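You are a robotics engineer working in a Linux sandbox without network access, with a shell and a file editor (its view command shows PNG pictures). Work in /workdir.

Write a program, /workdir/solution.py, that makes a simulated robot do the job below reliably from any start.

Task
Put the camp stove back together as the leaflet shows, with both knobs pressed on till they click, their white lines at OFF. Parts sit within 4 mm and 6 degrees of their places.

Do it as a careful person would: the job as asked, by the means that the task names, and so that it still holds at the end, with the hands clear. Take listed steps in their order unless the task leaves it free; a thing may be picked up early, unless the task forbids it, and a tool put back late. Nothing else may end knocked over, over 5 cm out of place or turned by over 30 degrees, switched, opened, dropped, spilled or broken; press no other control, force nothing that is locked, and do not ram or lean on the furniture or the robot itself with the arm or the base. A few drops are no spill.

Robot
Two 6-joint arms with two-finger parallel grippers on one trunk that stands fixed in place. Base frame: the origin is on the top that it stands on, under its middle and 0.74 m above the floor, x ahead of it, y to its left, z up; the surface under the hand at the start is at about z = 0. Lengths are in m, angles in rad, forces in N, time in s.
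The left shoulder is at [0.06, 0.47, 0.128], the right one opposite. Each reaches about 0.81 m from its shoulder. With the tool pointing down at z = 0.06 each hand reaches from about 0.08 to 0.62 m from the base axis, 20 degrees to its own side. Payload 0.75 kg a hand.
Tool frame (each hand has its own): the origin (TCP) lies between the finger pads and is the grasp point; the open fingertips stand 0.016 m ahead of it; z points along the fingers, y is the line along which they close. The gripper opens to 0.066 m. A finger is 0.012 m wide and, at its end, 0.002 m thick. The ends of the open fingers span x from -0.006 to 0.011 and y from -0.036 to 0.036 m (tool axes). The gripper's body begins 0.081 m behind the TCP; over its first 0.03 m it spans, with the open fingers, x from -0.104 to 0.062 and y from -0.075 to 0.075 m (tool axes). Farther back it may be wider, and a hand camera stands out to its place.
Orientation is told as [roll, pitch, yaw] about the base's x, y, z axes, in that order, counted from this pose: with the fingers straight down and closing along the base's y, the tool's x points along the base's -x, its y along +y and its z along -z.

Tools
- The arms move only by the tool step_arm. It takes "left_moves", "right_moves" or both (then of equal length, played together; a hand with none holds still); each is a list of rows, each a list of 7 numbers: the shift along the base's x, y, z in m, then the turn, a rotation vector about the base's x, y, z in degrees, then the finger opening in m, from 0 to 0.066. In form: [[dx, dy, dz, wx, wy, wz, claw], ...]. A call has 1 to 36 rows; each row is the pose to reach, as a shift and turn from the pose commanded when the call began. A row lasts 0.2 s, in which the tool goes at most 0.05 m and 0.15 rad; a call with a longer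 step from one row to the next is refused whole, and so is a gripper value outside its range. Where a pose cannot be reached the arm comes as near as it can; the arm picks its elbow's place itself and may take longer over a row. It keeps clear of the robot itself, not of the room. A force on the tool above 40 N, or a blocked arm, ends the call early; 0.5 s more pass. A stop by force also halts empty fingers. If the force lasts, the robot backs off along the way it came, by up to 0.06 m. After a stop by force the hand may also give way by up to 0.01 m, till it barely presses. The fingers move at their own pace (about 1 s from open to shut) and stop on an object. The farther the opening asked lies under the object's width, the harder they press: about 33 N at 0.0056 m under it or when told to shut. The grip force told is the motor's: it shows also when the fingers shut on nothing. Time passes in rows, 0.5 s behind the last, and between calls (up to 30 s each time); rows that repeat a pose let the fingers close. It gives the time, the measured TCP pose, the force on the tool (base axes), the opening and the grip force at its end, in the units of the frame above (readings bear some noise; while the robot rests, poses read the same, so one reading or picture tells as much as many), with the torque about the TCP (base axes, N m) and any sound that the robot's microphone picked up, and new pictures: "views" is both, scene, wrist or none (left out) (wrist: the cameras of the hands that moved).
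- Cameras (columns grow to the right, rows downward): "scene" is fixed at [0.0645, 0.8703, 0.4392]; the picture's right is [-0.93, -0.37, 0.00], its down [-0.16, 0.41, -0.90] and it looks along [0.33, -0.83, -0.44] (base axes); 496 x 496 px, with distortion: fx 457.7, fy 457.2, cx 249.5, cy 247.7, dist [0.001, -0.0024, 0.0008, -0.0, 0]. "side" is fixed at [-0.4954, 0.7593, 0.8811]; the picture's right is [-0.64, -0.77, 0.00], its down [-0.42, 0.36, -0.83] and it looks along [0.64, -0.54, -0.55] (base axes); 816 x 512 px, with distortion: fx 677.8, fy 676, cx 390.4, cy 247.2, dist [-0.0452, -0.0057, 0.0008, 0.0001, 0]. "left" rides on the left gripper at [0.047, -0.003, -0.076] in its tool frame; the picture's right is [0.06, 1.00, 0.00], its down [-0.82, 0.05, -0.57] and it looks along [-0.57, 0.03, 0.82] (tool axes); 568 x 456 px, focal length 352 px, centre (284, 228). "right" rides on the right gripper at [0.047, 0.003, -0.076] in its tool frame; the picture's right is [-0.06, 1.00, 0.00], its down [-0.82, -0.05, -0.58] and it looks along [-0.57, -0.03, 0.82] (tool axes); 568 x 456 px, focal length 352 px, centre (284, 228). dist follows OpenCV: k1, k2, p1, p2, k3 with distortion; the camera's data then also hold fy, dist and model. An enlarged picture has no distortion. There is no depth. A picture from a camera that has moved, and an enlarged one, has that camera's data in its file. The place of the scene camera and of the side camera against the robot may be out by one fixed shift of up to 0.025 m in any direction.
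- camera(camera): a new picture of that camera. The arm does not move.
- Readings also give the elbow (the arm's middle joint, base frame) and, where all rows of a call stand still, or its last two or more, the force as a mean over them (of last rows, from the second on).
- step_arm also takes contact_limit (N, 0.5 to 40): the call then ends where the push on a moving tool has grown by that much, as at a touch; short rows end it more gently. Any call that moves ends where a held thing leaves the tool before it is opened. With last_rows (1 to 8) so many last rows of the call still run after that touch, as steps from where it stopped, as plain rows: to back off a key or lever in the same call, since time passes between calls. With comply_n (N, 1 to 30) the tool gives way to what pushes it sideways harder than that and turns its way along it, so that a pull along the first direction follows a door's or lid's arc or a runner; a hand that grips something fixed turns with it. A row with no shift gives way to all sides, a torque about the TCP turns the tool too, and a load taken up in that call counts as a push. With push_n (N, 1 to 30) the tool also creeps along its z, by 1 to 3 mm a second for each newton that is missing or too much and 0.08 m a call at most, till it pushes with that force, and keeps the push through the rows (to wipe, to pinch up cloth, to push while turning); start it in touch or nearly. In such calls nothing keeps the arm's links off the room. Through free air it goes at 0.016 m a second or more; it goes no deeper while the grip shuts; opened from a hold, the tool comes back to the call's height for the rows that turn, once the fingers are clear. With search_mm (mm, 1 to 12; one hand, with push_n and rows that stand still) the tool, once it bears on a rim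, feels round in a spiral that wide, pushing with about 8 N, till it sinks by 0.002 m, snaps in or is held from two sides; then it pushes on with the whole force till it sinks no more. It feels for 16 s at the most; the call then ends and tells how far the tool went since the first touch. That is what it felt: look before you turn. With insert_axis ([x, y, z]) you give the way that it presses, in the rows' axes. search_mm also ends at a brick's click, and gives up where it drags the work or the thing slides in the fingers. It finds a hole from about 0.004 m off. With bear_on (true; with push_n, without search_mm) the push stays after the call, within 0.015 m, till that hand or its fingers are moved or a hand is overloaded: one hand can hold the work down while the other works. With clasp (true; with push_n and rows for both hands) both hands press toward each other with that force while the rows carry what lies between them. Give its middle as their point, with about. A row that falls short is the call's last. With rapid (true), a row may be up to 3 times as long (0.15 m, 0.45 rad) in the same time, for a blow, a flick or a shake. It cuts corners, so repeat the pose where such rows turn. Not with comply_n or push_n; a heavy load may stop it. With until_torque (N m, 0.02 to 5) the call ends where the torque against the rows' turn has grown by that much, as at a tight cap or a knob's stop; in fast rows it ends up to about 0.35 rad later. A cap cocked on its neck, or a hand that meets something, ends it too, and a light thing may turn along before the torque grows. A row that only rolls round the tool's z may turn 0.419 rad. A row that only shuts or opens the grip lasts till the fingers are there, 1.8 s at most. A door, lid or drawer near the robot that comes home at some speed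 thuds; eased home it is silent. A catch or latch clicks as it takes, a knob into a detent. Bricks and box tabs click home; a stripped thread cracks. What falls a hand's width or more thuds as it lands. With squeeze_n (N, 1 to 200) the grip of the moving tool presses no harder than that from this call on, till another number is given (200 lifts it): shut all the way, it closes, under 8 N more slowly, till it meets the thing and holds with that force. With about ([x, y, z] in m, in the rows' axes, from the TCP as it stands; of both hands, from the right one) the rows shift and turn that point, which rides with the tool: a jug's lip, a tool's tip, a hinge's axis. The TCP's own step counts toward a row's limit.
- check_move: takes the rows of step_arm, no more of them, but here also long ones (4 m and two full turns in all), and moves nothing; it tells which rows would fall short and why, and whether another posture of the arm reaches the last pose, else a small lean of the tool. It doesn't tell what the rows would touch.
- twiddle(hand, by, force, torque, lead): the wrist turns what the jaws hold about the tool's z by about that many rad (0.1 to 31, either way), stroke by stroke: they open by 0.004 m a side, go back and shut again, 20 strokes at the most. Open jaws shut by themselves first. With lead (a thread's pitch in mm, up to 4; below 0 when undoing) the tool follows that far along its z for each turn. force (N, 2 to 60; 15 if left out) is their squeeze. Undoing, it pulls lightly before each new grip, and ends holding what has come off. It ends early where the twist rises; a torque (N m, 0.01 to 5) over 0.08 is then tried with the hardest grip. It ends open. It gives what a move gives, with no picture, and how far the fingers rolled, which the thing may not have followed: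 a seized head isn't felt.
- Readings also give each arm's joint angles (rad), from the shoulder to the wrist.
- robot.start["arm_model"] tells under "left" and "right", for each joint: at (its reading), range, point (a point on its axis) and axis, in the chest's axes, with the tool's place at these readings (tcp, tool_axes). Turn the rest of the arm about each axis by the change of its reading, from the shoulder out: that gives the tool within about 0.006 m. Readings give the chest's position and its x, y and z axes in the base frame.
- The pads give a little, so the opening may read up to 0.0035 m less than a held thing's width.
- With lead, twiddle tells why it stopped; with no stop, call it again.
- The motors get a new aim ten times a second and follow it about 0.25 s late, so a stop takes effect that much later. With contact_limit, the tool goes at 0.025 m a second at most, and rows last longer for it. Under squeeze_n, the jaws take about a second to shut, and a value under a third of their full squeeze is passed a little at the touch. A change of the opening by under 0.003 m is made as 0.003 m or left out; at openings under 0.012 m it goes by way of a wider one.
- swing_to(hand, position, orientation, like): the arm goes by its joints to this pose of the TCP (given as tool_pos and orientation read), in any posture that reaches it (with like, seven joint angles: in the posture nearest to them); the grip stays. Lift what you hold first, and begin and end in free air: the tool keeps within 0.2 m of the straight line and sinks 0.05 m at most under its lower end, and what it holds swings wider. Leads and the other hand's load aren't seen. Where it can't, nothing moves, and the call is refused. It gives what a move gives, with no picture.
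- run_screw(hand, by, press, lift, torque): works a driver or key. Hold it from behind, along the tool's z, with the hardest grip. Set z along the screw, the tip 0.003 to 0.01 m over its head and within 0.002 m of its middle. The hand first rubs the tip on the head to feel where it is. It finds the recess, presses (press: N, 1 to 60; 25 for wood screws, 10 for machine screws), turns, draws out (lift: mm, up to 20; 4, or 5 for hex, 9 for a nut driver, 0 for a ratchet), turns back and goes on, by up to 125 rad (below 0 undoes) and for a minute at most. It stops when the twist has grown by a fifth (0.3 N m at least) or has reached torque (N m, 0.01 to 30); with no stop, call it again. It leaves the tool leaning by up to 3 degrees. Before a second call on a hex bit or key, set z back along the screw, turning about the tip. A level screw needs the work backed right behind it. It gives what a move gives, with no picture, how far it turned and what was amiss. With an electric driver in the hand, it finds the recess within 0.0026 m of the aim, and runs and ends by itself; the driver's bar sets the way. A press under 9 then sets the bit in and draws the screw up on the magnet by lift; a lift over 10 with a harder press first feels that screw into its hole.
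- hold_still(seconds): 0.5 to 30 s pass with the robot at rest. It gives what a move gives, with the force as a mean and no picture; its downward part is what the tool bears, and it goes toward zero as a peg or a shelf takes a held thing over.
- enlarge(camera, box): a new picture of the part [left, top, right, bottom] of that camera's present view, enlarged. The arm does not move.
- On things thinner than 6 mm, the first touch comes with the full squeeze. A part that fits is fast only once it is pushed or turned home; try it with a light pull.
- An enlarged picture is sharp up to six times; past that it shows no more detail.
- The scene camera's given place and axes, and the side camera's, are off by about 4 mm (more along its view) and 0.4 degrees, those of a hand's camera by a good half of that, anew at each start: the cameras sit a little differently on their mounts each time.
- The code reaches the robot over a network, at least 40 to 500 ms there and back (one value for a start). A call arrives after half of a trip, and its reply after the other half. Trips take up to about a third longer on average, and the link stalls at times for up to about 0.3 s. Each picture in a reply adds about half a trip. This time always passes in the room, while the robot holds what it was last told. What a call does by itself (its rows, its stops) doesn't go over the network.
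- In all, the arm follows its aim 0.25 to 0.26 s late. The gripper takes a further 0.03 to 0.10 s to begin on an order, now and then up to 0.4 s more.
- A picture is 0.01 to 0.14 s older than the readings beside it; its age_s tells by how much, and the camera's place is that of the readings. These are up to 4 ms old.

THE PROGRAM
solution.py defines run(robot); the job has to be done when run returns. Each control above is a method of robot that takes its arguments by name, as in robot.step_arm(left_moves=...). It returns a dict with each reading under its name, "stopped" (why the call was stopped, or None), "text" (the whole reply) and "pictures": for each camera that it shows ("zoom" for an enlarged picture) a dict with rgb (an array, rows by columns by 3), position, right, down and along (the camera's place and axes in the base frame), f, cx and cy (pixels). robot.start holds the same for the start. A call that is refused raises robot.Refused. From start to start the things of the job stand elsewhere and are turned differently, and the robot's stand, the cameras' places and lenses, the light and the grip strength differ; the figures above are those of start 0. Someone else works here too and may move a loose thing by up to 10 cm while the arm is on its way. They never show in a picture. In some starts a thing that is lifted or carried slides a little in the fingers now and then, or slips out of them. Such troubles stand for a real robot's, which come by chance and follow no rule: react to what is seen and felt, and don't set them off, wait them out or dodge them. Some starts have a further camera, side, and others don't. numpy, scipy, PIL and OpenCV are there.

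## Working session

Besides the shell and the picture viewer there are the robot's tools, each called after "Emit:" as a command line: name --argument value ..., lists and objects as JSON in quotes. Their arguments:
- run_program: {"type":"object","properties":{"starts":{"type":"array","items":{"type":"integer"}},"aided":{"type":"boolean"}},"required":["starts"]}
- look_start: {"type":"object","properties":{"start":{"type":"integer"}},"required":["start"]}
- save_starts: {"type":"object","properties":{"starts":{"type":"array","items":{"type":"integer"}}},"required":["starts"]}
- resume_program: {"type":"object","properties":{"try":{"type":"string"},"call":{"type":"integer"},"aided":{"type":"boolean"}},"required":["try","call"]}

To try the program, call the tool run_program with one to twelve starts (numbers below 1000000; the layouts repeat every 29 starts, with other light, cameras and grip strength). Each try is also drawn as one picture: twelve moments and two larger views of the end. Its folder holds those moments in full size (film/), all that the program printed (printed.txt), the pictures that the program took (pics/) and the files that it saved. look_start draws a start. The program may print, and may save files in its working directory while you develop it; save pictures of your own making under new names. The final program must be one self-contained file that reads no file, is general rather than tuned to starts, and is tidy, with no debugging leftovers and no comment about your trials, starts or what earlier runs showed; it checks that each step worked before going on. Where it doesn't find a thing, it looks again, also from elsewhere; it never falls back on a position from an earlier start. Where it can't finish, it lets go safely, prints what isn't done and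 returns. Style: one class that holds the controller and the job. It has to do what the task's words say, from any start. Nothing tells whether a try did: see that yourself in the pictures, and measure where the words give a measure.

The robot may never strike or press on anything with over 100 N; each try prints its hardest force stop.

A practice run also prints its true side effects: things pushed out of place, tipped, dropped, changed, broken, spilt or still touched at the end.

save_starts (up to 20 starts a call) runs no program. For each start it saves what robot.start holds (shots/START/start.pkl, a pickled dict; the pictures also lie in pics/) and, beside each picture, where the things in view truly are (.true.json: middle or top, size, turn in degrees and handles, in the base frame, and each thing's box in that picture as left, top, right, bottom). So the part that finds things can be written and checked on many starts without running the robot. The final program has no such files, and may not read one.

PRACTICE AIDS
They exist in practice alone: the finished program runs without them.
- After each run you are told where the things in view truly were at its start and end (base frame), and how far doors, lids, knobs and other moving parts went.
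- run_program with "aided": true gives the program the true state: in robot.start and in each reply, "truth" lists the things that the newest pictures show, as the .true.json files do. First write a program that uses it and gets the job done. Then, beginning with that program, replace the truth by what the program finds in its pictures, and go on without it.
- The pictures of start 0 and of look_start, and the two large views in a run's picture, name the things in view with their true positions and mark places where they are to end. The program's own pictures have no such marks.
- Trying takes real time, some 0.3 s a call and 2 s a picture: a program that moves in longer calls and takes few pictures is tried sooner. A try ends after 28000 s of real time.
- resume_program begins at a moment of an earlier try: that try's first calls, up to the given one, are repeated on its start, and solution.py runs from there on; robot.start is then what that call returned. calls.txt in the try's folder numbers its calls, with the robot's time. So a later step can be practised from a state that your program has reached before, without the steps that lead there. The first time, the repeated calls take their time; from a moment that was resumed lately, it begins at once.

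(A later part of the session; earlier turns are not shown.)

View /tmp/a.png

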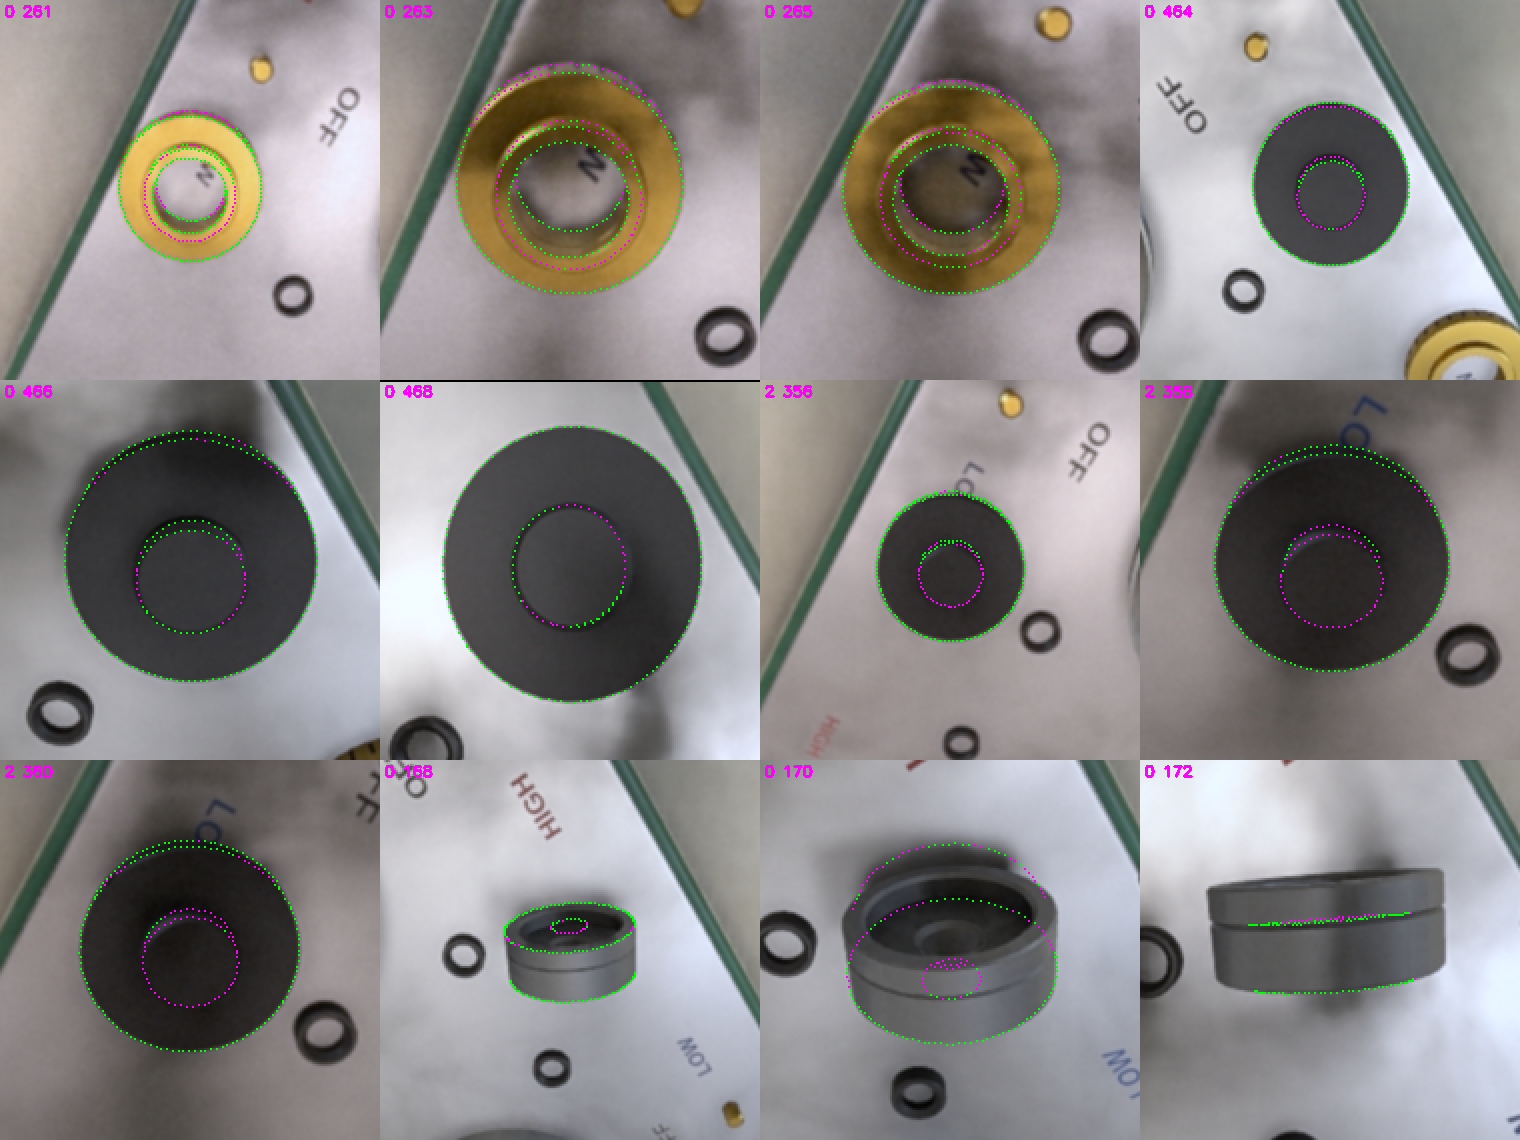

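```bash
cd /workdir; wc -l src/*.py; cat src/p1.py
```

```text
  292 src/p1.py
  190 src/p2.py
  193 src/p3.py
  780 src/p4.py
 1455 total
"""Puts a two-burner camp stove back together, step by step as its leaflet shows.

Each arm serves the burner on its own side. Things are located by fitting their edges in the hand
cameras' pictures, and the same pictures of the stove calibrate each arm's joints as the job goes on.
"""
from contextlib import suppress
from types import SimpleNamespace as Rec

import cv2
import numpy as np
from numpy.linalg import inv, norm
from scipy.optimize import least_squares
from scipy.spatial import ConvexHull
from scipy.spatial.transform import Rotation

MM, DEG = 0.001, np.pi / 180


# ---------------------------------------------------------------- poses

def pose(rot=None, pos=(0, 0, 0)):
    T = np.eye(4)
    if rot is not None:
        T[:3, :3] = rot
    T[:3, 3] = pos
    return T


def turn(vector):
    return cv2.Rodrigues(np.asarray(vector, float))[0]


def turn_vector(rot):
    return Rotation.from_matrix(rot).as_rotvec()


def shift(x=0.0, y=0.0, z=0.0):
    return pose(None, (x, y, z))


def spin(x=0.0, y=0.0, z=0.0):
    return pose(turn((x, y, z)))


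def apply(T, points):
    return np.asarray(points) @ T[:3, :3].T + T[:3, 3]


def unit(v):
    return v / np.maximum(norm(v, axis=-1, keepdims=True), 1e-12)


def nudge(T, x):
    """T moved by x: a turn about its own origin and a shift, both in its own axes."""
    return T @ pose(turn(x[:3]), x[3:])


def gap(A, B):
    """The x for which nudge(A, x) is B."""
    D = inv(A) @ B
    return np.r_[turn_vector(D[:3, :3]), D[:3, 3]]


def slopes(T, moved, count):
    """How a pose moved(x) departs from T, in the terms of nudge, with each of count small numbers x."""
    return np.array([gap(T, moved(x)) for x in 1e-5 * np.eye(count)]).T / 1e-5


def tipped(*steps):
    """Turns that tip a thing, given as an angle in degrees and the number of directions in which to tip it."""
    return [spin(*angle * DEG * np.array([np.cos(a), np.sin(a)])) for angle, count in steps
            for a in np.arange(count) * 2 * np.pi / count]


def tilt(T):
    return np.arccos(np.clip(T[2, 2], -1, 1))


def heading(T):
    return np.arctan2(T[1, 0] - T[0, 1], T[0, 0] + T[1, 1])


DOWN = spin(y=np.pi)


# ---------------------------------------------------------------- solids

def lathe(profile, at=(0, 0), cue=None, inner=True):
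    """A solid of revolution about z from its (radius, height) outline in mm.

    cue tells what sets its outline off from the background; with inner, its other edges show as well."""
    profile, at = np.array(profile, float) * MM, np.array([*at, 0.0]) * MM
    around = np.linspace(0, 2 * np.pi, 20, endpoint=False)
    corners = np.array([(r * np.cos(a), r * np.sin(a), z) for r, z in profile for a in around]) + at
    return Rec(profile=profile, at=at, corners=corners, cue=cue, inner=inner)


def hull(corners, cue=None, inner=True):
    """A convex solid from its corners in mm."""
    h = ConvexHull(np.array(corners, float) * MM)
    creases = [np.intersect1d(h.simplices[i], h.simplices[j]) for i, row in enumerate(h.neighbors) for j in row
               if i < j and h.equations[i, :3] @ h.equations[j, :3] < 0.99]
    return Rec(profile=None, corners=h.points, planes=np.unique(h.equations.round(9), axis=0),
               creases=h.points[np.array(creases)], cue=cue, inner=inner)


def block(xs, ys, zs, cue=None, inner=True):
    return hull([(x, y, z) for x in xs for y in ys for z in zs], cue, inner)


def first_hit(shape, eye, rays):
    """How far along each unit ray from eye a list of solids begins (inf where it is missed)."""
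    near = np.full(len(rays), np.inf)
    rays = np.where(abs(rays) < 1e-9, 1e-9, rays)
    for s in shape:
        if s.profile is None:
            rate = s.planes[:, :3] @ rays.T + 1e-12
            t = -(s.planes[:, :3] @ eye + s.planes[:, 3])[:, None] / rate
            enter, leave = np.where(rate < 0, t, -np.inf).max(0), np.where(rate > 0, t, np.inf).min(0)
            near = np.where((enter < leave) & (enter > 0), np.minimum(near, enter), near)
            continue
        o = eye - s.at
        r, z = s.profile.T[..., None]
        mid = np.array([0, 0, (z.min() + z.max()) / 2]) - o
        k = np.flatnonzero(mid @ mid - (rays @ mid) ** 2 < r.max() ** 2 + np.ptp(z) ** 2 / 4)
        d, dr = rays[k], r[1:] - r[:-1]
        t0, t1 = (z[:-1] - o[2]) / d[:, 2], (z[1:] - z[:-1]) / d[:, 2]
        dd, od = (d[:, :2] ** 2).sum(1), d[:, :2] @ o[:2]
        qa = dd * t1 ** 2 - dr ** 2
        qb = t1 * (od + t0 * dd) - r[:-1] * dr
        qc = o[:2] @ o[:2] + 2 * t0 * od + t0 ** 2 * dd - r[:-1] ** 2
        with np.errstate(invalid='ignore', divide='ignore'):
            root = np.sqrt(qb ** 2 - qa * qc)
            for u in ((-qb - root) / qa, (-qb + root) / qa):
                t = t0 + u * t1
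                near[k] = np.minimum(near[k], np.where((u >= 0) & (u <= 1) & (t > 0), t, np.inf).min(0))
    return near


def segment(a, b, step):
    """Points and tangents along a straight edge."""
    n = max(1, int(norm(b - a) / step))
    return np.c_[a + (np.arange(n)[:, None] + 0.5) / n * (b - a), np.tile(unit(b - a), (n, 1))]


def sharp_edges(s, step):
    """Points and tangents along the sharp edges of a solid."""
    known = vars(s).setdefault('edges', {})
    if step not in known:
        if s.profile is None:
            known[step] = np.vstack([segment(a, b, step) for a, b in s.creases])
        else:
            known[step] = np.array([(*(s.at + (r * np.cos(a), r * np.sin(a), z)), -np.sin(a), np.cos(a), 0)
                                    for r, z in np.unique(s.profile[s.profile[:, 0] > 0], axis=0)
                                    for a in np.arange(0, 2 * np.pi, min(step / r, 0.4))])
    return known[step]


def flanks(s, eye, step):
    """Points and tangents along the lines where a round solid curves out of sight from eye."""
    lines = []
    if s.profile is not None:
        o = eye - s.at
        for (r0, z0), (r1, z1) in zip(s.profile[:-1], s.profile[1:]):
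            if abs(z1 - z0) < 2 * MM:
                continue
            c = (r0 + (r1 - r0) * (o[2] - z0) / (z1 - z0)) / max(norm(o[:2]), 1e-9)
            for a in np.arctan2(o[1], o[0]) + np.arccos(c) * np.array([-1, 1]) if abs(c) < 1 else ():
                way = np.array([np.cos(a), np.sin(a), 0])
                lines.append(segment(s.at + r0 * way + (0, 0, z0), s.at + r1 * way + (0, 0, z1), step))
    return lines


def visible_edges(pic, shape, T, step, coarse):
    """The edge points that show in a picture of a shape whose pose in the camera's frame is T.

    With coarse, a coloured solid gives only those edges that stand against the background."""
    eye = inv(T)[:3, 3]
    lines = [(i, line) for i, s in enumerate(shape) if s.cue for line in [sharp_edges(s, step), *flanks(s, eye, step)]]
    edges = np.vstack([line for _, line in lines])
    owner = np.concatenate([np.full(len(line), i) for i, line in lines])
    free = unhidden(pic, apply(T, edges[:, :3]))
    P, tangent, owner = edges[free, :3], edges[free, 3:], owner[free]
    across = unit(np.cross(P - eye, tangent))
    beside = np.vstack([P + 0.05 * MM * across, P - 0.05 * MM * across]) - eye
    a, b = first_hit(shape, eye, unit(beside)).reshape(2, -1) - norm(P - eye, axis=1)
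    outline = np.maximum(a, b) > 1.5 * MM
    k = (abs(np.minimum(a, b)) < 1.2 * MM) & (outline | np.array([s.inner for s in shape])[owner])
    if coarse:
        k &= np.isinf(np.maximum(a, b)) | np.array([s.cue == 'any' for s in shape])[owner]
    across *= np.where(a > b, 1, -1)[:, None]
    return Rec(P=P[k], tangent=tangent[k], across=across[k], outline=outline[k], owner=owner[k])


# ---------------------------------------------------------------- fitting shapes to pictures

def project(pic, points):
    """Pixels of points given in the camera's frame."""
    return points[..., :2] / np.maximum(points[..., 2:], 1e-3) * pic.f + pic.centre


def on_level(pic, cam, pixels, height):
    """Where the lines of sight through pixels meet a level plane."""
    rays = np.c_[(pixels - pic.centre) / pic.f, np.ones(len(pixels))] @ cam[:3, :3].T
    return cam[:3, 3] + rays * (height - cam[2, 3]) / np.minimum(rays[:, 2:], -0.05)


def unhidden(pic, points):
    """Which of the points, given in the camera's frame, fall on a usable part of the picture."""
    u, v = np.clip(project(pic, points), 0, np.array(pic.hidden.shape[::-1]) - 1).round().astype(int).T
    return (pic.hidden[v, u] == 0) & (points[:, 2] > 0.02)


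def covered(pic, things, margin=3):
    """The picture with the outlines of things, each a shape and its camera-frame pose, marked as hidden."""
    mask = np.zeros_like(pic.hidden)
    for shape, T in things:
        for s in shape:
            points = apply(T, s.corners)
            points = points[points[:, 2] > 5 * MM]
            if len(points) > 2:
                cv2.fillConvexPoly(mask, cv2.convexHull(project(pic, points).round().astype(np.int32)), 1)
    return Rec(**{**vars(pic), 'hidden': pic.hidden | cv2.dilate(mask, np.ones((2 * margin + 1,) * 2))})


CUES = {'dark': (-1 / 3, -1 / 3, -1 / 3), 'brass': (0.6, 0.6, -1.2), 'red': (1, -0.5, -0.5),
        'green': (-1.4, 0.6, 0), 'white': (0, 0.5, 0.5)}


def match_edges(pic, shape, T, reach, step):
    """For each visible edge point of a shape, the best edge in the picture within reach pixels, with a weight."""
    e = visible_edges(pic, shape, T, step, reach > 10)
    if not len(e.P):
        return None
    uv = project(pic, apply(T, e.P))
    along = unit(project(pic, apply(T, e.P + 1e-4 * e.tangent)) - uv)
    e.normal = np.c_[along[:, 1], -along[:, 0]]
    e.normal *= np.sign(((project(pic, apply(T, e.P + 1e-4 * e.across)) - uv) * e.normal).sum(1))[:, None]
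    s = np.arange(-reach - 1.5, reach + 1.6, 0.5)
    grid = uv[:, None] + s[:, None] * e.normal[:, None]
    strip = sum(cv2.remap(pic.smooth, (grid + k * along[:, None]).astype(np.float32), None, cv2.INTER_LINEAR,
                          borderMode=cv2.BORDER_REPLICATE) for k in (-1, 0, 1)) / 3
    fall = strip[:, :-4] - strip[:, 4:]
    strength = np.sqrt(np.einsum('ijk,ijk->ij', fall, fall) / 3)
    cues = np.array([solid.cue or '' for solid in shape])[e.owner]
    for cue in CUES.keys() & set(cues):
        k = e.outline & (cues == cue)
        strength[k] = fall[k] @ np.array(CUES[cue], np.float32)
    strength /= strip.mean((1, 2))[:, None] + 15
    a, b, c, s = strength[:, :-2], strength[:, 1:-1], strength[:, 2:], s[3:-3]
    merit = np.where((b >= a) & (b > c) & (b > 0), np.sqrt(abs(b)) * np.exp(-0.5 * (s / reach) ** 2), 0)
    best = np.arange(len(b)), merit.argmax(1)
    a, b, c, found = a[best], b[best], c[best], merit[best] > 0
    e.weight = np.clip((b - 0.02) / 0.12, 0, 1) * found
    e.target = uv + (found * (s[best[1]] + 0.25 * (a - c) / np.minimum(a - 2 * b + c, -1e-6)))[:, None] * e.normal
    return e


def fit_shape(views, shape, T, doubt, reaches=(10, 6, 3, 2), expected=None, step=1.5 * MM):
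    """Refines the pose T of a shape on the edges in views, a list of (picture, camera pose).

    doubt is the covariance of the expected pose (T, if none is given), in the terms of nudge. The result tells
    which share of the shape's outline (support) and how many edge points in all (count) were found again."""
    expected, trust = T if expected is None else expected, inv(doubt)
    fit = Rec(T=T, doubt=doubt, support=0.0, count=0.0, total=0, edges=[])
    for reach in reaches:
        found = [(pic, inv(cam), match_edges(pic, shape, inv(cam) @ fit.T, reach, step)) for pic, cam in views]
        fit.edges = [entry for entry in found if entry[2]]
        if not fit.edges:
            return fit
        for scale in (reach / 2, reach / 3, max(reach / 5, 0.5)):
            H, g = trust, -trust @ gap(expected, fit.T)
            for pic, world, e in fit.edges:
                C = world @ fit.T
                Q = apply(C, e.P)
                e.error = ((e.target - project(pic, Q)) * e.normal).sum(1)
                pull = np.c_[e.normal, -(e.normal * Q[:, :2]).sum(1) / Q[:, 2]] * (pic.f / Q[:, 2:]) @ C[:3, :3]
                J = np.c_[np.cross(e.P, pull), pull]
                w = e.weight / (1 + (e.error / scale) ** 2) ** 2
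                H, g = H + J.T @ (J * w[:, None]), g + J.T @ (w * e.error)
            fit.T = nudge(fit.T, np.linalg.solve(H, g))
    good = np.concatenate([e.weight * (abs(e.error) < 1.0) for _, _, e in fit.edges])
    outline = np.concatenate([e.outline for _, _, e in fit.edges])
    fit.doubt, fit.count, fit.total = inv(H), good.sum(), len(good)
    fit.support = good[outline].sum() / max(outline.sum(), 1)
    return fit


def spread(turns, shifts):
    """A covariance for nudge from standard deviations in degrees and mm."""
    return np.diag(np.r_[np.ones(3) * turns * DEG, np.ones(3) * shifts * MM] ** 2)
```

```bash
cd /workdir; cat src/p2.py
```

```text
# ---------------------------------------------------------------- the stove, its parts and the hand (sizes in mm)

PLATE_HEIGHT, BOARD_HEIGHT = 60 * MM, 8 * MM
BURNER, SPINDLE, SLOT, LEG = (25, 98), (-98, 98), (16.7, 194), 66
REST = (-94, 46)  # a free spot on the plate
SIDES = (1, -1)
CORNERS = [(i, j) for i in SIDES for j in SIDES]

SOCKETS = [lathe([(5.2, 0), (5.2, 4), (6.8, 5.7), (8.4, 5.7), (8.4, 0)],
                 (BURNER[0] + i * LEG, s * BURNER[1] + j * LEG), 'dark', False) for s in SIDES for i, j in CORNERS]
JETS = [lathe([(0, 22), (4.8, 22), (6, 19), (6, 10)], (BURNER[0], s * BURNER[1]), 'brass', False) for s in SIDES]
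SPINDLES = [lathe([(0, 12), (3.2, 12), (4, 10.5), (4, 0)], (SPINDLE[0], s * SPINDLE[1]), 'brass', False) for s in SIDES]
BOSSES = [lathe([(6, 10), (14.5, 10), (16, 6), (16, 0)], (BURNER[0], s * BURNER[1]), 'any', False) for s in SIDES]
POSTS = [block((SLOT[0] + i * 74, SLOT[0] + i * 88.4), (j * SLOT[1] - 5.2, j * SLOT[1] + 5.2), (0, 35), 'any', False)
         for i, j in CORNERS]
STOVE = SOCKETS + JETS + SPINDLES + BOSSES + POSTS

DRIP_RING = [lathe([(17, 0), (17, 1.9), (55.4, 4.6), (58.3, 18), (60, 18), (56.6, 3), (17, 0)], cue='any')]
BASE = [lathe([(6.7, 0), (6.7, 10.1), (8, 12.6), (18.7, 12.6), (18.7, 18), (19.7, 19), (24, 19), (24, 0), (6.7, 0)],
              cue='any')]
FLAME_RING = [lathe([(13.9, 0), (13.7, 16), (14.7, 17), (26.4, 17), (27, 16.2), (27, 6.2), (17, 6), (17, 0), (13.9, 0)],
                    cue='brass')]
DISC = [lathe([(0, 15), (26.5, 15), (28.5, 12.65), (28.5, 6.15), (12, 6), (12, 0), (0, 0)], cue='dark')]
SUPPORT = ([lathe([(0, 58), (3.75, 58), (3.75, 3), (2, 0), (0, 0)], (i * LEG, j * LEG), 'dark', False) for i, j in CORNERS]
           + [block((-LEG, LEG), (y - 2.9, y + 2.9), z, 'dark', False)
              for y, z in ((-LEG, (45.5, 58)), (LEG, (45.5, 58)), (0, (55.4, 68)))]
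           + [block((x - 2.9, x + 2.9), (-LEG, LEG), z, 'dark', False)
              for x, z in ((-LEG, (45.5, 58)), (LEG, (45.5, 58)), (0, (55.4, 68)))])
KNOB = [lathe([(0, 13), (17.9, 13), (17.9, 0), (0, 0)], cue='red'),
        hull([(i * x, j * y, z) for i, j in CORNERS for x, y, z in ((16.7, 5.6, 12), (16.7, 5.6, 22), (14.7, 3.6, 25))],
             'red', False),
        block((1.75, 16), (-1.75, 1.75), (24.8, 25.2), 'white')]
SHIELD = [hull([(i * (73 + 12 * np.cos(a)), j * 1.5, 47.5 + k * (35.5 + 12 * np.sin(a)))
                for i, j in CORNERS for k in SIDES for a in np.linspace(0, np.pi / 2, 5)], 'green', False)]

PAD = np.array([3, 0, 13]) * MM  # where the fingertips bear on what they hold
BLADE = [(8, 0, 16), (-1.7, 0, 16), (8, 2.5, 16), (-1.7, 2.5, 16),
         (21.6, 6.7, -50), (-25.7, 6.7, -50), (24.6, 20.7, -50), (-25.7, 20.7, -50)]


def fingers(opening):
    """The two blades and their two roots in the tool's frame."""
    half = opening / MM / 2
    return ([hull([(x, s * (half + y), z) for x, y, z in BLADE], 'dark', False) for s in SIDES]
            + [block((-25.7, 26), (s * (half + 4.5), s * (half + 42)), (-68, -45)) for s in SIDES])


def hand(opening):
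    """The fingers, the gripper's body, its bracket, its camera and the wrist."""
    return fingers(opening) + [block((-30, 30), (-75, 75), (-111, -60)), block((-104, -30), (-25, 25), (-160, -95)),
                               block((30, 62), (-22, 22), (-90, -66)), block((-30, 30), (-30, 30), (-220, -111))]


# What stands round the work, in the stove's frame: the walls, the stove's body and the leaflet.
WALLS = [block((380, 900), (-900, 900), (-100, 900)), block((-900, 900), (-900, -605), (-100, 900))]
FIXTURES = WALLS + [block((-130, 130), (-210, 210), (-60, 0)),
                    hull([(x, s * 228, z) for s in SIDES for x, z in ((145, -60), (295, 210), (360, 210), (360, -60))])]
FOOT = [hull([(r * np.cos(a), r * np.sin(a), z) for a in np.arange(12) * np.pi / 6 for z in (-20, top)])
        for r, top in ((118, 75), (95, 130), (75, 200))]


def cloud(shape):
    return np.vstack([np.vstack([s.corners, sharp_edges(s, 8 * MM)[:, :3]]) if s.profile is None else s.corners for s in shape])


def distance(shape, points):
    """About how far the nearest of the points lies outside a shape of convex solids (below 0: inside)."""
    return min((s.planes[:, :3] @ points.T + s.planes[:, 3:]).max(0).min() for s in shape) if len(points) else np.inf


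# ---------------------------------------------------------------- kinematics

JOINTS = [0, 1, 3, 4, 5, 6]
WAIST_LIMIT = 1.37  # beyond this the arm meets the trunk


def chain(arm, q):
    """The tool's pose at the joint angles q, with each joint's axis and a point on it."""
    rot, pos, axes, points = np.eye(3), np.zeros(3), [], []
    for axis, point, angle in zip(arm.axes, arm.points, q - arm.zero):
        axes.append(rot @ axis)
        points.append(rot @ point + pos)
        rot = rot @ turn(axis * angle)
        pos = points[-1] - rot @ point
    return pose(rot, pos) @ arm.home, np.array(axes), np.array(points)


def joints_for(arm, T, q):
    """The joint angles next to q at which the tool reads as T; None if there are none."""
    for _ in range(30):
        now, axes, points = chain(arm, q)
        error = np.r_[T[:3, 3] - now[:3, 3], cv2.Rodrigues(T[:3, :3] @ now[:3, :3].T)[0].ravel()]
        if abs(error).max() < 2e-5:
            return q
        J = np.c_[np.cross(axes, now[:3, 3] - points), axes].T
        move = np.linalg.solve(J.T @ J + 1e-5 * np.eye(6), J.T @ error)
        q = q + move * min(1, 0.6 / abs(move).max())
    return None


# What is estimated for each arm: 6 joint offsets, sag of shoulder and elbow, tilt and height of the stand,
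# turn and shift of the hand, and the stove's x, y and heading.
STATE_DOUBT = np.r_[np.array([1.2, 1.2, 1.2, 3, 3, 3]) * DEG, 0.02, 0.02, 0.1 * DEG, 0.1 * DEG, 4 * MM,
                    [0.3 * DEG] * 3, [0.7 * MM] * 3, 0.1, 0.1, 5 * DEG]
STATE_DRIFT = np.r_[[0.01 * DEG] * 6, [0] * 5, [0.02 * DEG] * 3, [0.05 * MM] * 3, 0.05 * MM, 0.05 * MM, 0.01 * DEG]
HAND, PLACE = slice(11, 17), slice(17, 20)


def joint_errors(arm, q, x):
    T, _, points = chain(arm, q)
    return x[:6] + np.r_[0, x[6:8] * (norm(T[:2, 3] - points[1:3, :2], axis=1) - 0.35), 0, 0, 0]


def stand(x):
    return pose(turn((x[8], x[9], 0)), (0, 0, x[10]))


def true_tool(arm, q, state=None):
    """Where the tool really is when the joints read q."""
    x = arm.state if state is None else state
    return nudge(stand(x) @ chain(arm, q + joint_errors(arm, q, x))[0], x[HAND])


def stretch(arm, T):
    """How far the wrist is from the shoulder with the tool at T."""
    return norm(T[:3, 3] - arm.hand_length * T[:3, 2] - arm.points[1])


def elbow_corner(arm, T):
    """The far corner of the upper arm with the tool at T."""
    reach = T[:3, 3] - arm.hand_length * T[:3, 2] - arm.points[1]
    angle = np.arctan2(reach[2], norm(reach[:2])) + np.arccos(min(norm(reach) / arm.length, 1)) + 11.3 * DEG
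    return arm.points[1] + 0.3 * np.r_[np.cos(angle) * unit(reach[:2]), np.sin(angle)]


def aim(arm, T, q=None):
    """The joint readings that really put the tool at T, elbow up; None if the arm can't get there."""
    if stretch(arm, T) > arm.length - 2 * MM:
        return None
    if q is None:
        wrist = T[:2, 3] - arm.hand_length * T[:2, 2] - arm.points[0, :2]
        swing = np.angle((wrist @ (1, 1j)) / ((arm.points[4, :2] - arm.points[0, :2]) @ (1, 1j)))
        q = np.array([arm.zero[0] + swing * arm.axes[0, 2], 0, 1.4, 0, 1.6, 0])
        q[5] = heading(inv(chain(arm, q)[0]) @ T) * np.sign(arm.axes[5] @ arm.home[:3, 2])
    q = joints_for(arm, inv(stand(arm.state)) @ T @ inv(nudge(np.eye(4), arm.state[HAND])), q)
    if q is None:
        return None
    q = q - joint_errors(arm, q, arm.state)
    return q if ((q > arm.limits[0] + 0.06) & (q < arm.limits[1] - 0.06)).all() else None


def stove_pose(state):
    x, y, angle = state[PLACE]
    return shift(x, y, PLATE_HEIGHT) @ spin(z=angle)


def dark_spots(pic):
    """Pixels of the small dark things in a picture."""
    grey = pic.smooth.max(2)
    around = cv2.morphologyEx(grey, cv2.MORPH_CLOSE, np.ones((35, 35)))
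    _, _, boxes, _ = cv2.connectedComponentsWithStats(((grey < 0.6 * around) & (pic.hidden == 0)).astype(np.uint8))
    return np.array([(x + w / 2, y + h / 2) for x, y, w, h, area in boxes[1:]
                     if 40 < area < 2000 and 0.5 < w / h < 2 and area > 0.35 * w * h]).reshape(-1, 2)


def stove_guesses(pic, cam):
    """Camera-frame poses of the stove at which its sockets fall on dark spots of the picture, the best first."""
    pixels = dark_spots(pic)
    sockets = np.array([s.at + (0, 0, 4 * MM) for s in SOCKETS])
    spots, marks = on_level(pic, cam, pixels, PLATE_HEIGHT)[:, :2] @ (1, 1j), sockets[:, :2] @ (1, 1j)
    matches = {}
    for a, b in zip(*np.triu_indices(len(spots), 1)):
        for i, j in zip(*np.nonzero(1 - np.eye(len(marks)))):
            scale = (spots[b] - spots[a]) / (marks[j] - marks[i])
            if abs(scale - 1) < 0.25:
                miss = abs((spots[a] + scale * (marks - marks[i]))[:, None] - spots)
                pairs = tuple((k, miss[k].argmin()) for k in np.flatnonzero(miss.min(1) < 12 * MM))
                if len(pairs) > 2:
                    origin = spots[a] - scale * marks[i]
                    matches[pairs] = shift(origin.real, origin.imag, PLATE_HEIGHT) @ spin(z=np.angle(scale))
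    guesses = []
    for pairs in sorted(matches, key=len, reverse=True)[:8]:
        k, m = np.array(pairs).T
        start = inv(cam) @ matches[pairs]
        errors = lambda x: np.r_[(project(pic, apply(nudge(start, x), sockets[k])) - pixels[m]).ravel(),
                                 x[:3] / (4 * DEG), x[3:] / (20 * MM)]
        guesses.append(nudge(start, least_squares(errors, np.zeros(6), loss='soft_l1', x_scale=0.01).x))
    return guesses
```

```bash
cd /workdir; cat src/p3.py
```

```text
# ---------------------------------------------------------------- searching pictures for the parts

GRID, CELLS, RIM = 2 * MM, 340, 56


def circle(radius, height, weight, count=24):
    """Probes (x, y, z, weight) round a circle; a weight of None asks for an edge that runs along it."""
    return [(radius * np.cos(a), radius * np.sin(a), height, (weight or np.exp(-2j * a)) / count)
            for a in np.linspace(0, 2 * np.pi, count, endpoint=False)]


def even(points, weight):
    return [(*p, weight / len(points)) for p in points]


def trait(name, rgb):
    """How much each pixel of a view from above has a colour; for 'edge', its edge as a vector of twice the angle."""
    r, g, b = np.moveaxis(rgb, 2, 0) + 8
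    if name == 'edge':
        dx, dy = (cv2.Sobel(np.log(rgb + 8), cv2.CV_32F, *axis) / 8 for axis in ((1, 0), (0, 1)))
        dx, dy = (dx ** 2 - dy ** 2).mean(2), 2 * (dx * dy).mean(2)
        size = np.hypot(dx, dy) + 0.025 ** 2
        return cv2.GaussianBlur(dx / size, (0, 0), 0.6) + 1j * cv2.GaussianBlur(dy / size, (0, 0), 0.6)
    if name == 'dark':
        return np.clip(2.2 - 2.6 * g / cv2.morphologyEx(g, cv2.MORPH_CLOSE, np.ones((41, 41))), 0, 1)
    if name == 'red':
        return np.clip(r / np.maximum(g, b) - 1.6, 0, 1)
    if name == 'yellow':
        return np.clip(2.5 * (np.minimum(r, g) / b - 1.2), 0, 1)
    return np.clip(3 * (g / r - 1.38), 0, 1)


def view_from_above(views, name, corner, height):
    """A trait of the pictures, laid out on a level grid; each place is taken from the nearest pictures of it."""
    size = CELLS + 2 * RIM
    cells = np.array([[GRID, 0, corner[0]], [0, GRID, corner[1]], [0, 0, height], [0, 0, 1]])
    v, u = np.mgrid[:size, :size].astype(np.float32)
    total, weights = 0, 1e-9
    for pic, cam in views:
        H = np.array([[pic.f, 0, pic.centre[0]], [0, pic.f, pic.centre[1]], [0, 0, 1]]) @ inv(cam)[:3] @ cells
        image, seen = (cv2.warpPerspective(source, H, (size, size), flags=cv2.WARP_INVERSE_MAP | cv2.INTER_LINEAR)
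                       for source in (pic.smooth, 1 - pic.hidden))
        x, y, z = ((cam[:3, 3] - cells[:3, 2]) / GRID).astype(np.float32)
        weight = cv2.erode(seen, np.ones((3, 3))) * (H[2, 0] * u + H[2, 1] * v + H[2, 2] > 0.03)
        weight = weight * (z ** 2 / ((u - x) ** 2 + (v - y) ** 2 + z ** 2)) ** 6
        total, weights = total + weight * trait(name, image), weights + weight
    return total / weights


def part_guesses(views, part, middle, level, allowed):
    """Upright poses near middle at which a part on that level would look most like what the pictures show."""
    corner = middle - (CELLS / 2 + RIM) * GRID
    places = corner + GRID * (np.mgrid[:CELLS, :CELLS][::-1].transpose(1, 2, 0) + RIM)
    guesses = []
    for name, probes in part.traits.items():
        layers = {z: view_from_above(views, name, corner, level + z * MM) for z in {probe[2] for probe in probes}}
        scores = np.zeros((len(part.headings), CELLS, CELLS), np.float32)
        for score, angle in zip(scores, part.headings):
            for x, y, z, weight in probes:
                at = (x + 1j * y) * np.exp(1j * angle) * MM / GRID
                u, v = round(at.real) + RIM, round(at.imag) + RIM
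                score += (weight * layers[z][v:v + CELLS, u:u + CELLS]).real
        best = scores.max(0) * allowed(places)
        for _ in range(3):
            v, u = np.unravel_index(best.argmax(), best.shape)
            if best[v, u] > 0.15:
                guesses.append(shift(*places[v, u], level) @ spin(z=part.headings[scores[:, v, u].argmax()]))
            best[norm(places - places[v, u], axis=2) < 0.03] = 0
    return guesses


def colours(views, T, points):
    """The colours that the pictures show at points (mm) of a thing at T."""
    found = [np.zeros((0, 3))]
    for pic, cam in views:
        Q = apply(inv(cam) @ T, np.array(points)[:, :3].real * MM)
        u, v = project(pic, Q[unhidden(pic, Q)]).round().astype(int).T
        found.append(pic.smooth[v, u])
    return np.vstack(found)


def coloured(views, part, T):
    """Whether the pictures show a part's own colour, if it has one, where it would be at T."""
    for name in part.traits.keys() & {'red', 'yellow', 'green'}:
        found = colours(views, T, [probe for probe in part.traits[name] if probe[3] > 0])
        return len(found) > 0 and trait(name, found[None]).mean() > 0.3
    return True


def shown(view, part, T):
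    """The share of a part at T that falls on the usable part of a view."""
    return unhidden(view[0], apply(inv(view[1]) @ T, part.points)).mean()


def grip(point, width, opening, about=0, firm=True):
    """A way to hold a part at a point: what the fingers close on there and what they come with (mm).

    hold(lean) is the tool's pose on the part, leaning about the line on which the fingers close; the point is mirrored
    where the hand would else lean over the part's middle. A grip that isn't firm enough to put the part in serves to
    stand it where it can be taken better, and may come from any side."""
    def hold(lean):
        x, y, z = np.multiply(point, MM)
        return (shift(x if lean >= 0 else -x, y, z) @ spin(z=about * DEG) @ DOWN @ spin(y=lean)
                @ shift(*-PAD) @ shift(z=-4 * MM * np.sin(abs(lean))))
    leans = sorted(range(-30, 31, 10) if firm else range(-135, 136, 15), key=abs)
    return Rec(hold=hold, leans=np.array(leans) * DEG, width=width * MM, opening=opening * MM, firm=firm)


def kind(name, shape, place, seat, entry, grips, turns, traits, headings=(0,), small=False, hover=0):
    """A kind of part.

    place is where it belongs on the left half of the stove, seat how high, and entry how far above that it first
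    meets something (mm). turns is the number of headings at which it looks the same. traits tells how it is
    recognised. A small part may lie tilted, and may land any way up if it falls."""
    points = cloud(shape)
    knocks = tipped((45, 8), (90, 12), (135, 8), (160, 6), (180, 1)) if small else tipped((12, 8), (25, 12))
    return Rec(name=name, shape=shape, place=place, seat=seat * MM, entry=entry * MM, hover=max(hover, entry + 30) * MM,
               grips=grips, turns=np.arange(turns) * 2 * np.pi / turns, traits=traits, headings=np.array(headings) * DEG,
               small=small, knocks=knocks, points=points, radius=points[:, 0].max(), height=points[:, 2].max(),
               bulk=[block(*np.c_[points.min(0), points.max(0)] / MM)])


LENGTHS = (-60, -45, -30, -15, 15, 30, 45, 60)
PARTS = [
    kind('drip ring', DRIP_RING, BURNER, seat=0, entry=10, turns=24,
         grips=[grip((0, s * 57.8, 11), 4.5, 22) for s in SIDES],
         traits={'edge': circle(59.5, 18, None, 48) + circle(17, 2, None)}),
    kind('burner base', BASE, BURNER, seat=10, entry=12, turns=24, small=True,
         grips=[grip((0, 0, 11), 48, 66), grip((0, 0, 9), 48, 66, firm=False)],
         traits={'edge': circle(23.6, 19, None) + circle(18.5, 19, None) + circle(7, 13, None, 12)}),
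    kind('flame ring', FLAME_RING, BURNER, seat=23, entry=6, turns=24, small=True,
         grips=[grip((0, 0, 12), 54, 66), grip((0, 0, 10), 54, 66, firm=False)],
         traits={'yellow': circle(20, 17, 1) + circle(36, 17, -1), 'edge': circle(26.6, 17, None) + circle(14, 17, None)}),
    kind('burner disc', DISC, BURNER, seat=34, entry=6, turns=24, small=True,
         grips=[grip((0, 0, 11), 57, 66), grip((0, 0, 9), 57, 66, firm=False)],
         traits={'dark': circle(22, 13, 0.6) + circle(8, 13, 0.4, 8) + circle(36, 13, -1)}),
    kind('pan support', SUPPORT, BURNER, seat=0, entry=6, turns=4, headings=range(-45, 45, 5),
         grips=[grip((15, 0, 60), 5.8, 28)], hover=62,
         traits={'dark': even([p for a in LENGTHS for b, z in ((-LEG, 54), (0, 63), (LEG, 54)) for p in ((a, b, z), (b, a, z))], 1)
                 + even([p for a in (-33, 33) for b in (-80, -52, -14, 14, 52, 80) for p in ((a, b, 54), (b, a, 54))], -1)}),
    kind('knob', KNOB, SPINDLE, seat=0, entry=12, turns=1, small=True, hover=60,
         grips=[grip((0, 0, 17), 11.2, 28, a) for a in (0, 180)]
         + [grip((0, 0, 8), 35.8, 52, a, firm=False) for a in range(0, 360, 30)],
         traits={'red': circle(13, 13, 0.7, 12) + circle(5, 13, 0.3, 6) + circle(30, 13, -1)}),
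    kind('wind shield', SHIELD, SLOT, seat=0, entry=35, turns=2, headings=range(0, 180, 6),
         grips=[grip((0, 0, 77), 3, 28)],
         traits={'green': even([(x, 0, z) for x in (-76, -50, -25, 0, 25, 50, 76) for z in (40, 84)], 1)
                 + even([(x, 0, 106) for x in (-70, -35, 0, 35, 70)] + [(x, 0, z) for x in (-95, 95) for z in (40, 84)], -1)}),
]


def merit(fit):
    """From 0 to 1, how well a fitted shape explains the pictures."""
    return min(fit.count / (fit.total + 25), fit.support + 0.1)


def fit_part(views, part, T, thorough=False):
    """Fits a part that stands at about T. With thorough, it may as well have been knocked any way."""
    doubt = spread(10, 6) if part.small or thorough else spread((4, 1.5, 4) if part.shape is SHIELD else (1.5, 1.5, 4), 6)
    reaches = (18, 12, 5, 3) if norm((views[0][1] - T)[:3, 3]) < 0.2 + part.radius else (9, 5, 3)

    def best_of(starts, reaches):
        fits = [fit_shape(views, part.shape, T, doubt, reaches, step=2.5 * MM) for T in starts]
        return max(fits, key=lambda fit: merit(fit) - min(0.1 * tilt(fit.T), 0.05))

    pivot = shift(z=part.height - 10 * MM)
    level = shift(*(T @ pivot)[:3, 3]) @ spin(z=heading(T))
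    tips = tipped((0, 1), (20, 6)) * part.small + part.knocks * thorough
    twists = np.arange(0, 180, 60 if part.shape is KNOB else 180) * DEG
    starts = [T] + [level @ A @ spin(z=twist) @ inv(pivot) for A in tips for twist in twists]
    if part.shape is SHIELD:
        starts += [T @ shift(z=z) @ spin(x=s * 4 * DEG) @ shift(z=-z) for s in SIDES for z in (0, part.height)]
    best = best_of(starts, reaches)
    if part.shape is KNOB:
        best = best_of([best.T @ spin(z=angle * DEG) for angle in range(0, 360, 20)], (7, 4, 3))
    for _ in range(5 * thorough):
        if not 0.15 < merit(best) < 0.6:
            break
        jolts = [s * x for x in np.diag([10 * DEG] * 3 + [0.2 * part.radius] * 3) for s in SIDES]
        before, best = best, best_of([nudge(best.T @ pivot, x) @ inv(pivot) for x in jolts], reaches)
        if merit(best) < merit(before) + 0.01:
            best = before
            break
    return fit_shape(views, part.shape, best.T, doubt, (3, 2))


def fit_face(view, part, T):
    """Fits a flat part in a view of its face, which tells well only how it lies within its own plane."""
    fit = fit_shape([view], part.shape, T, spread((0.3, 5, 0.3), (4, 3, 4)), (16, 10, 5, 3, 2), step=1.0 * MM)
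    moved = gap(T, fit.T)
    fit.T, fit.support = nudge(T, moved * (0, 1, 0, 1, 0, 1)), fit.support * (abs(moved[4]) < 7 * MM)
    return fit
```

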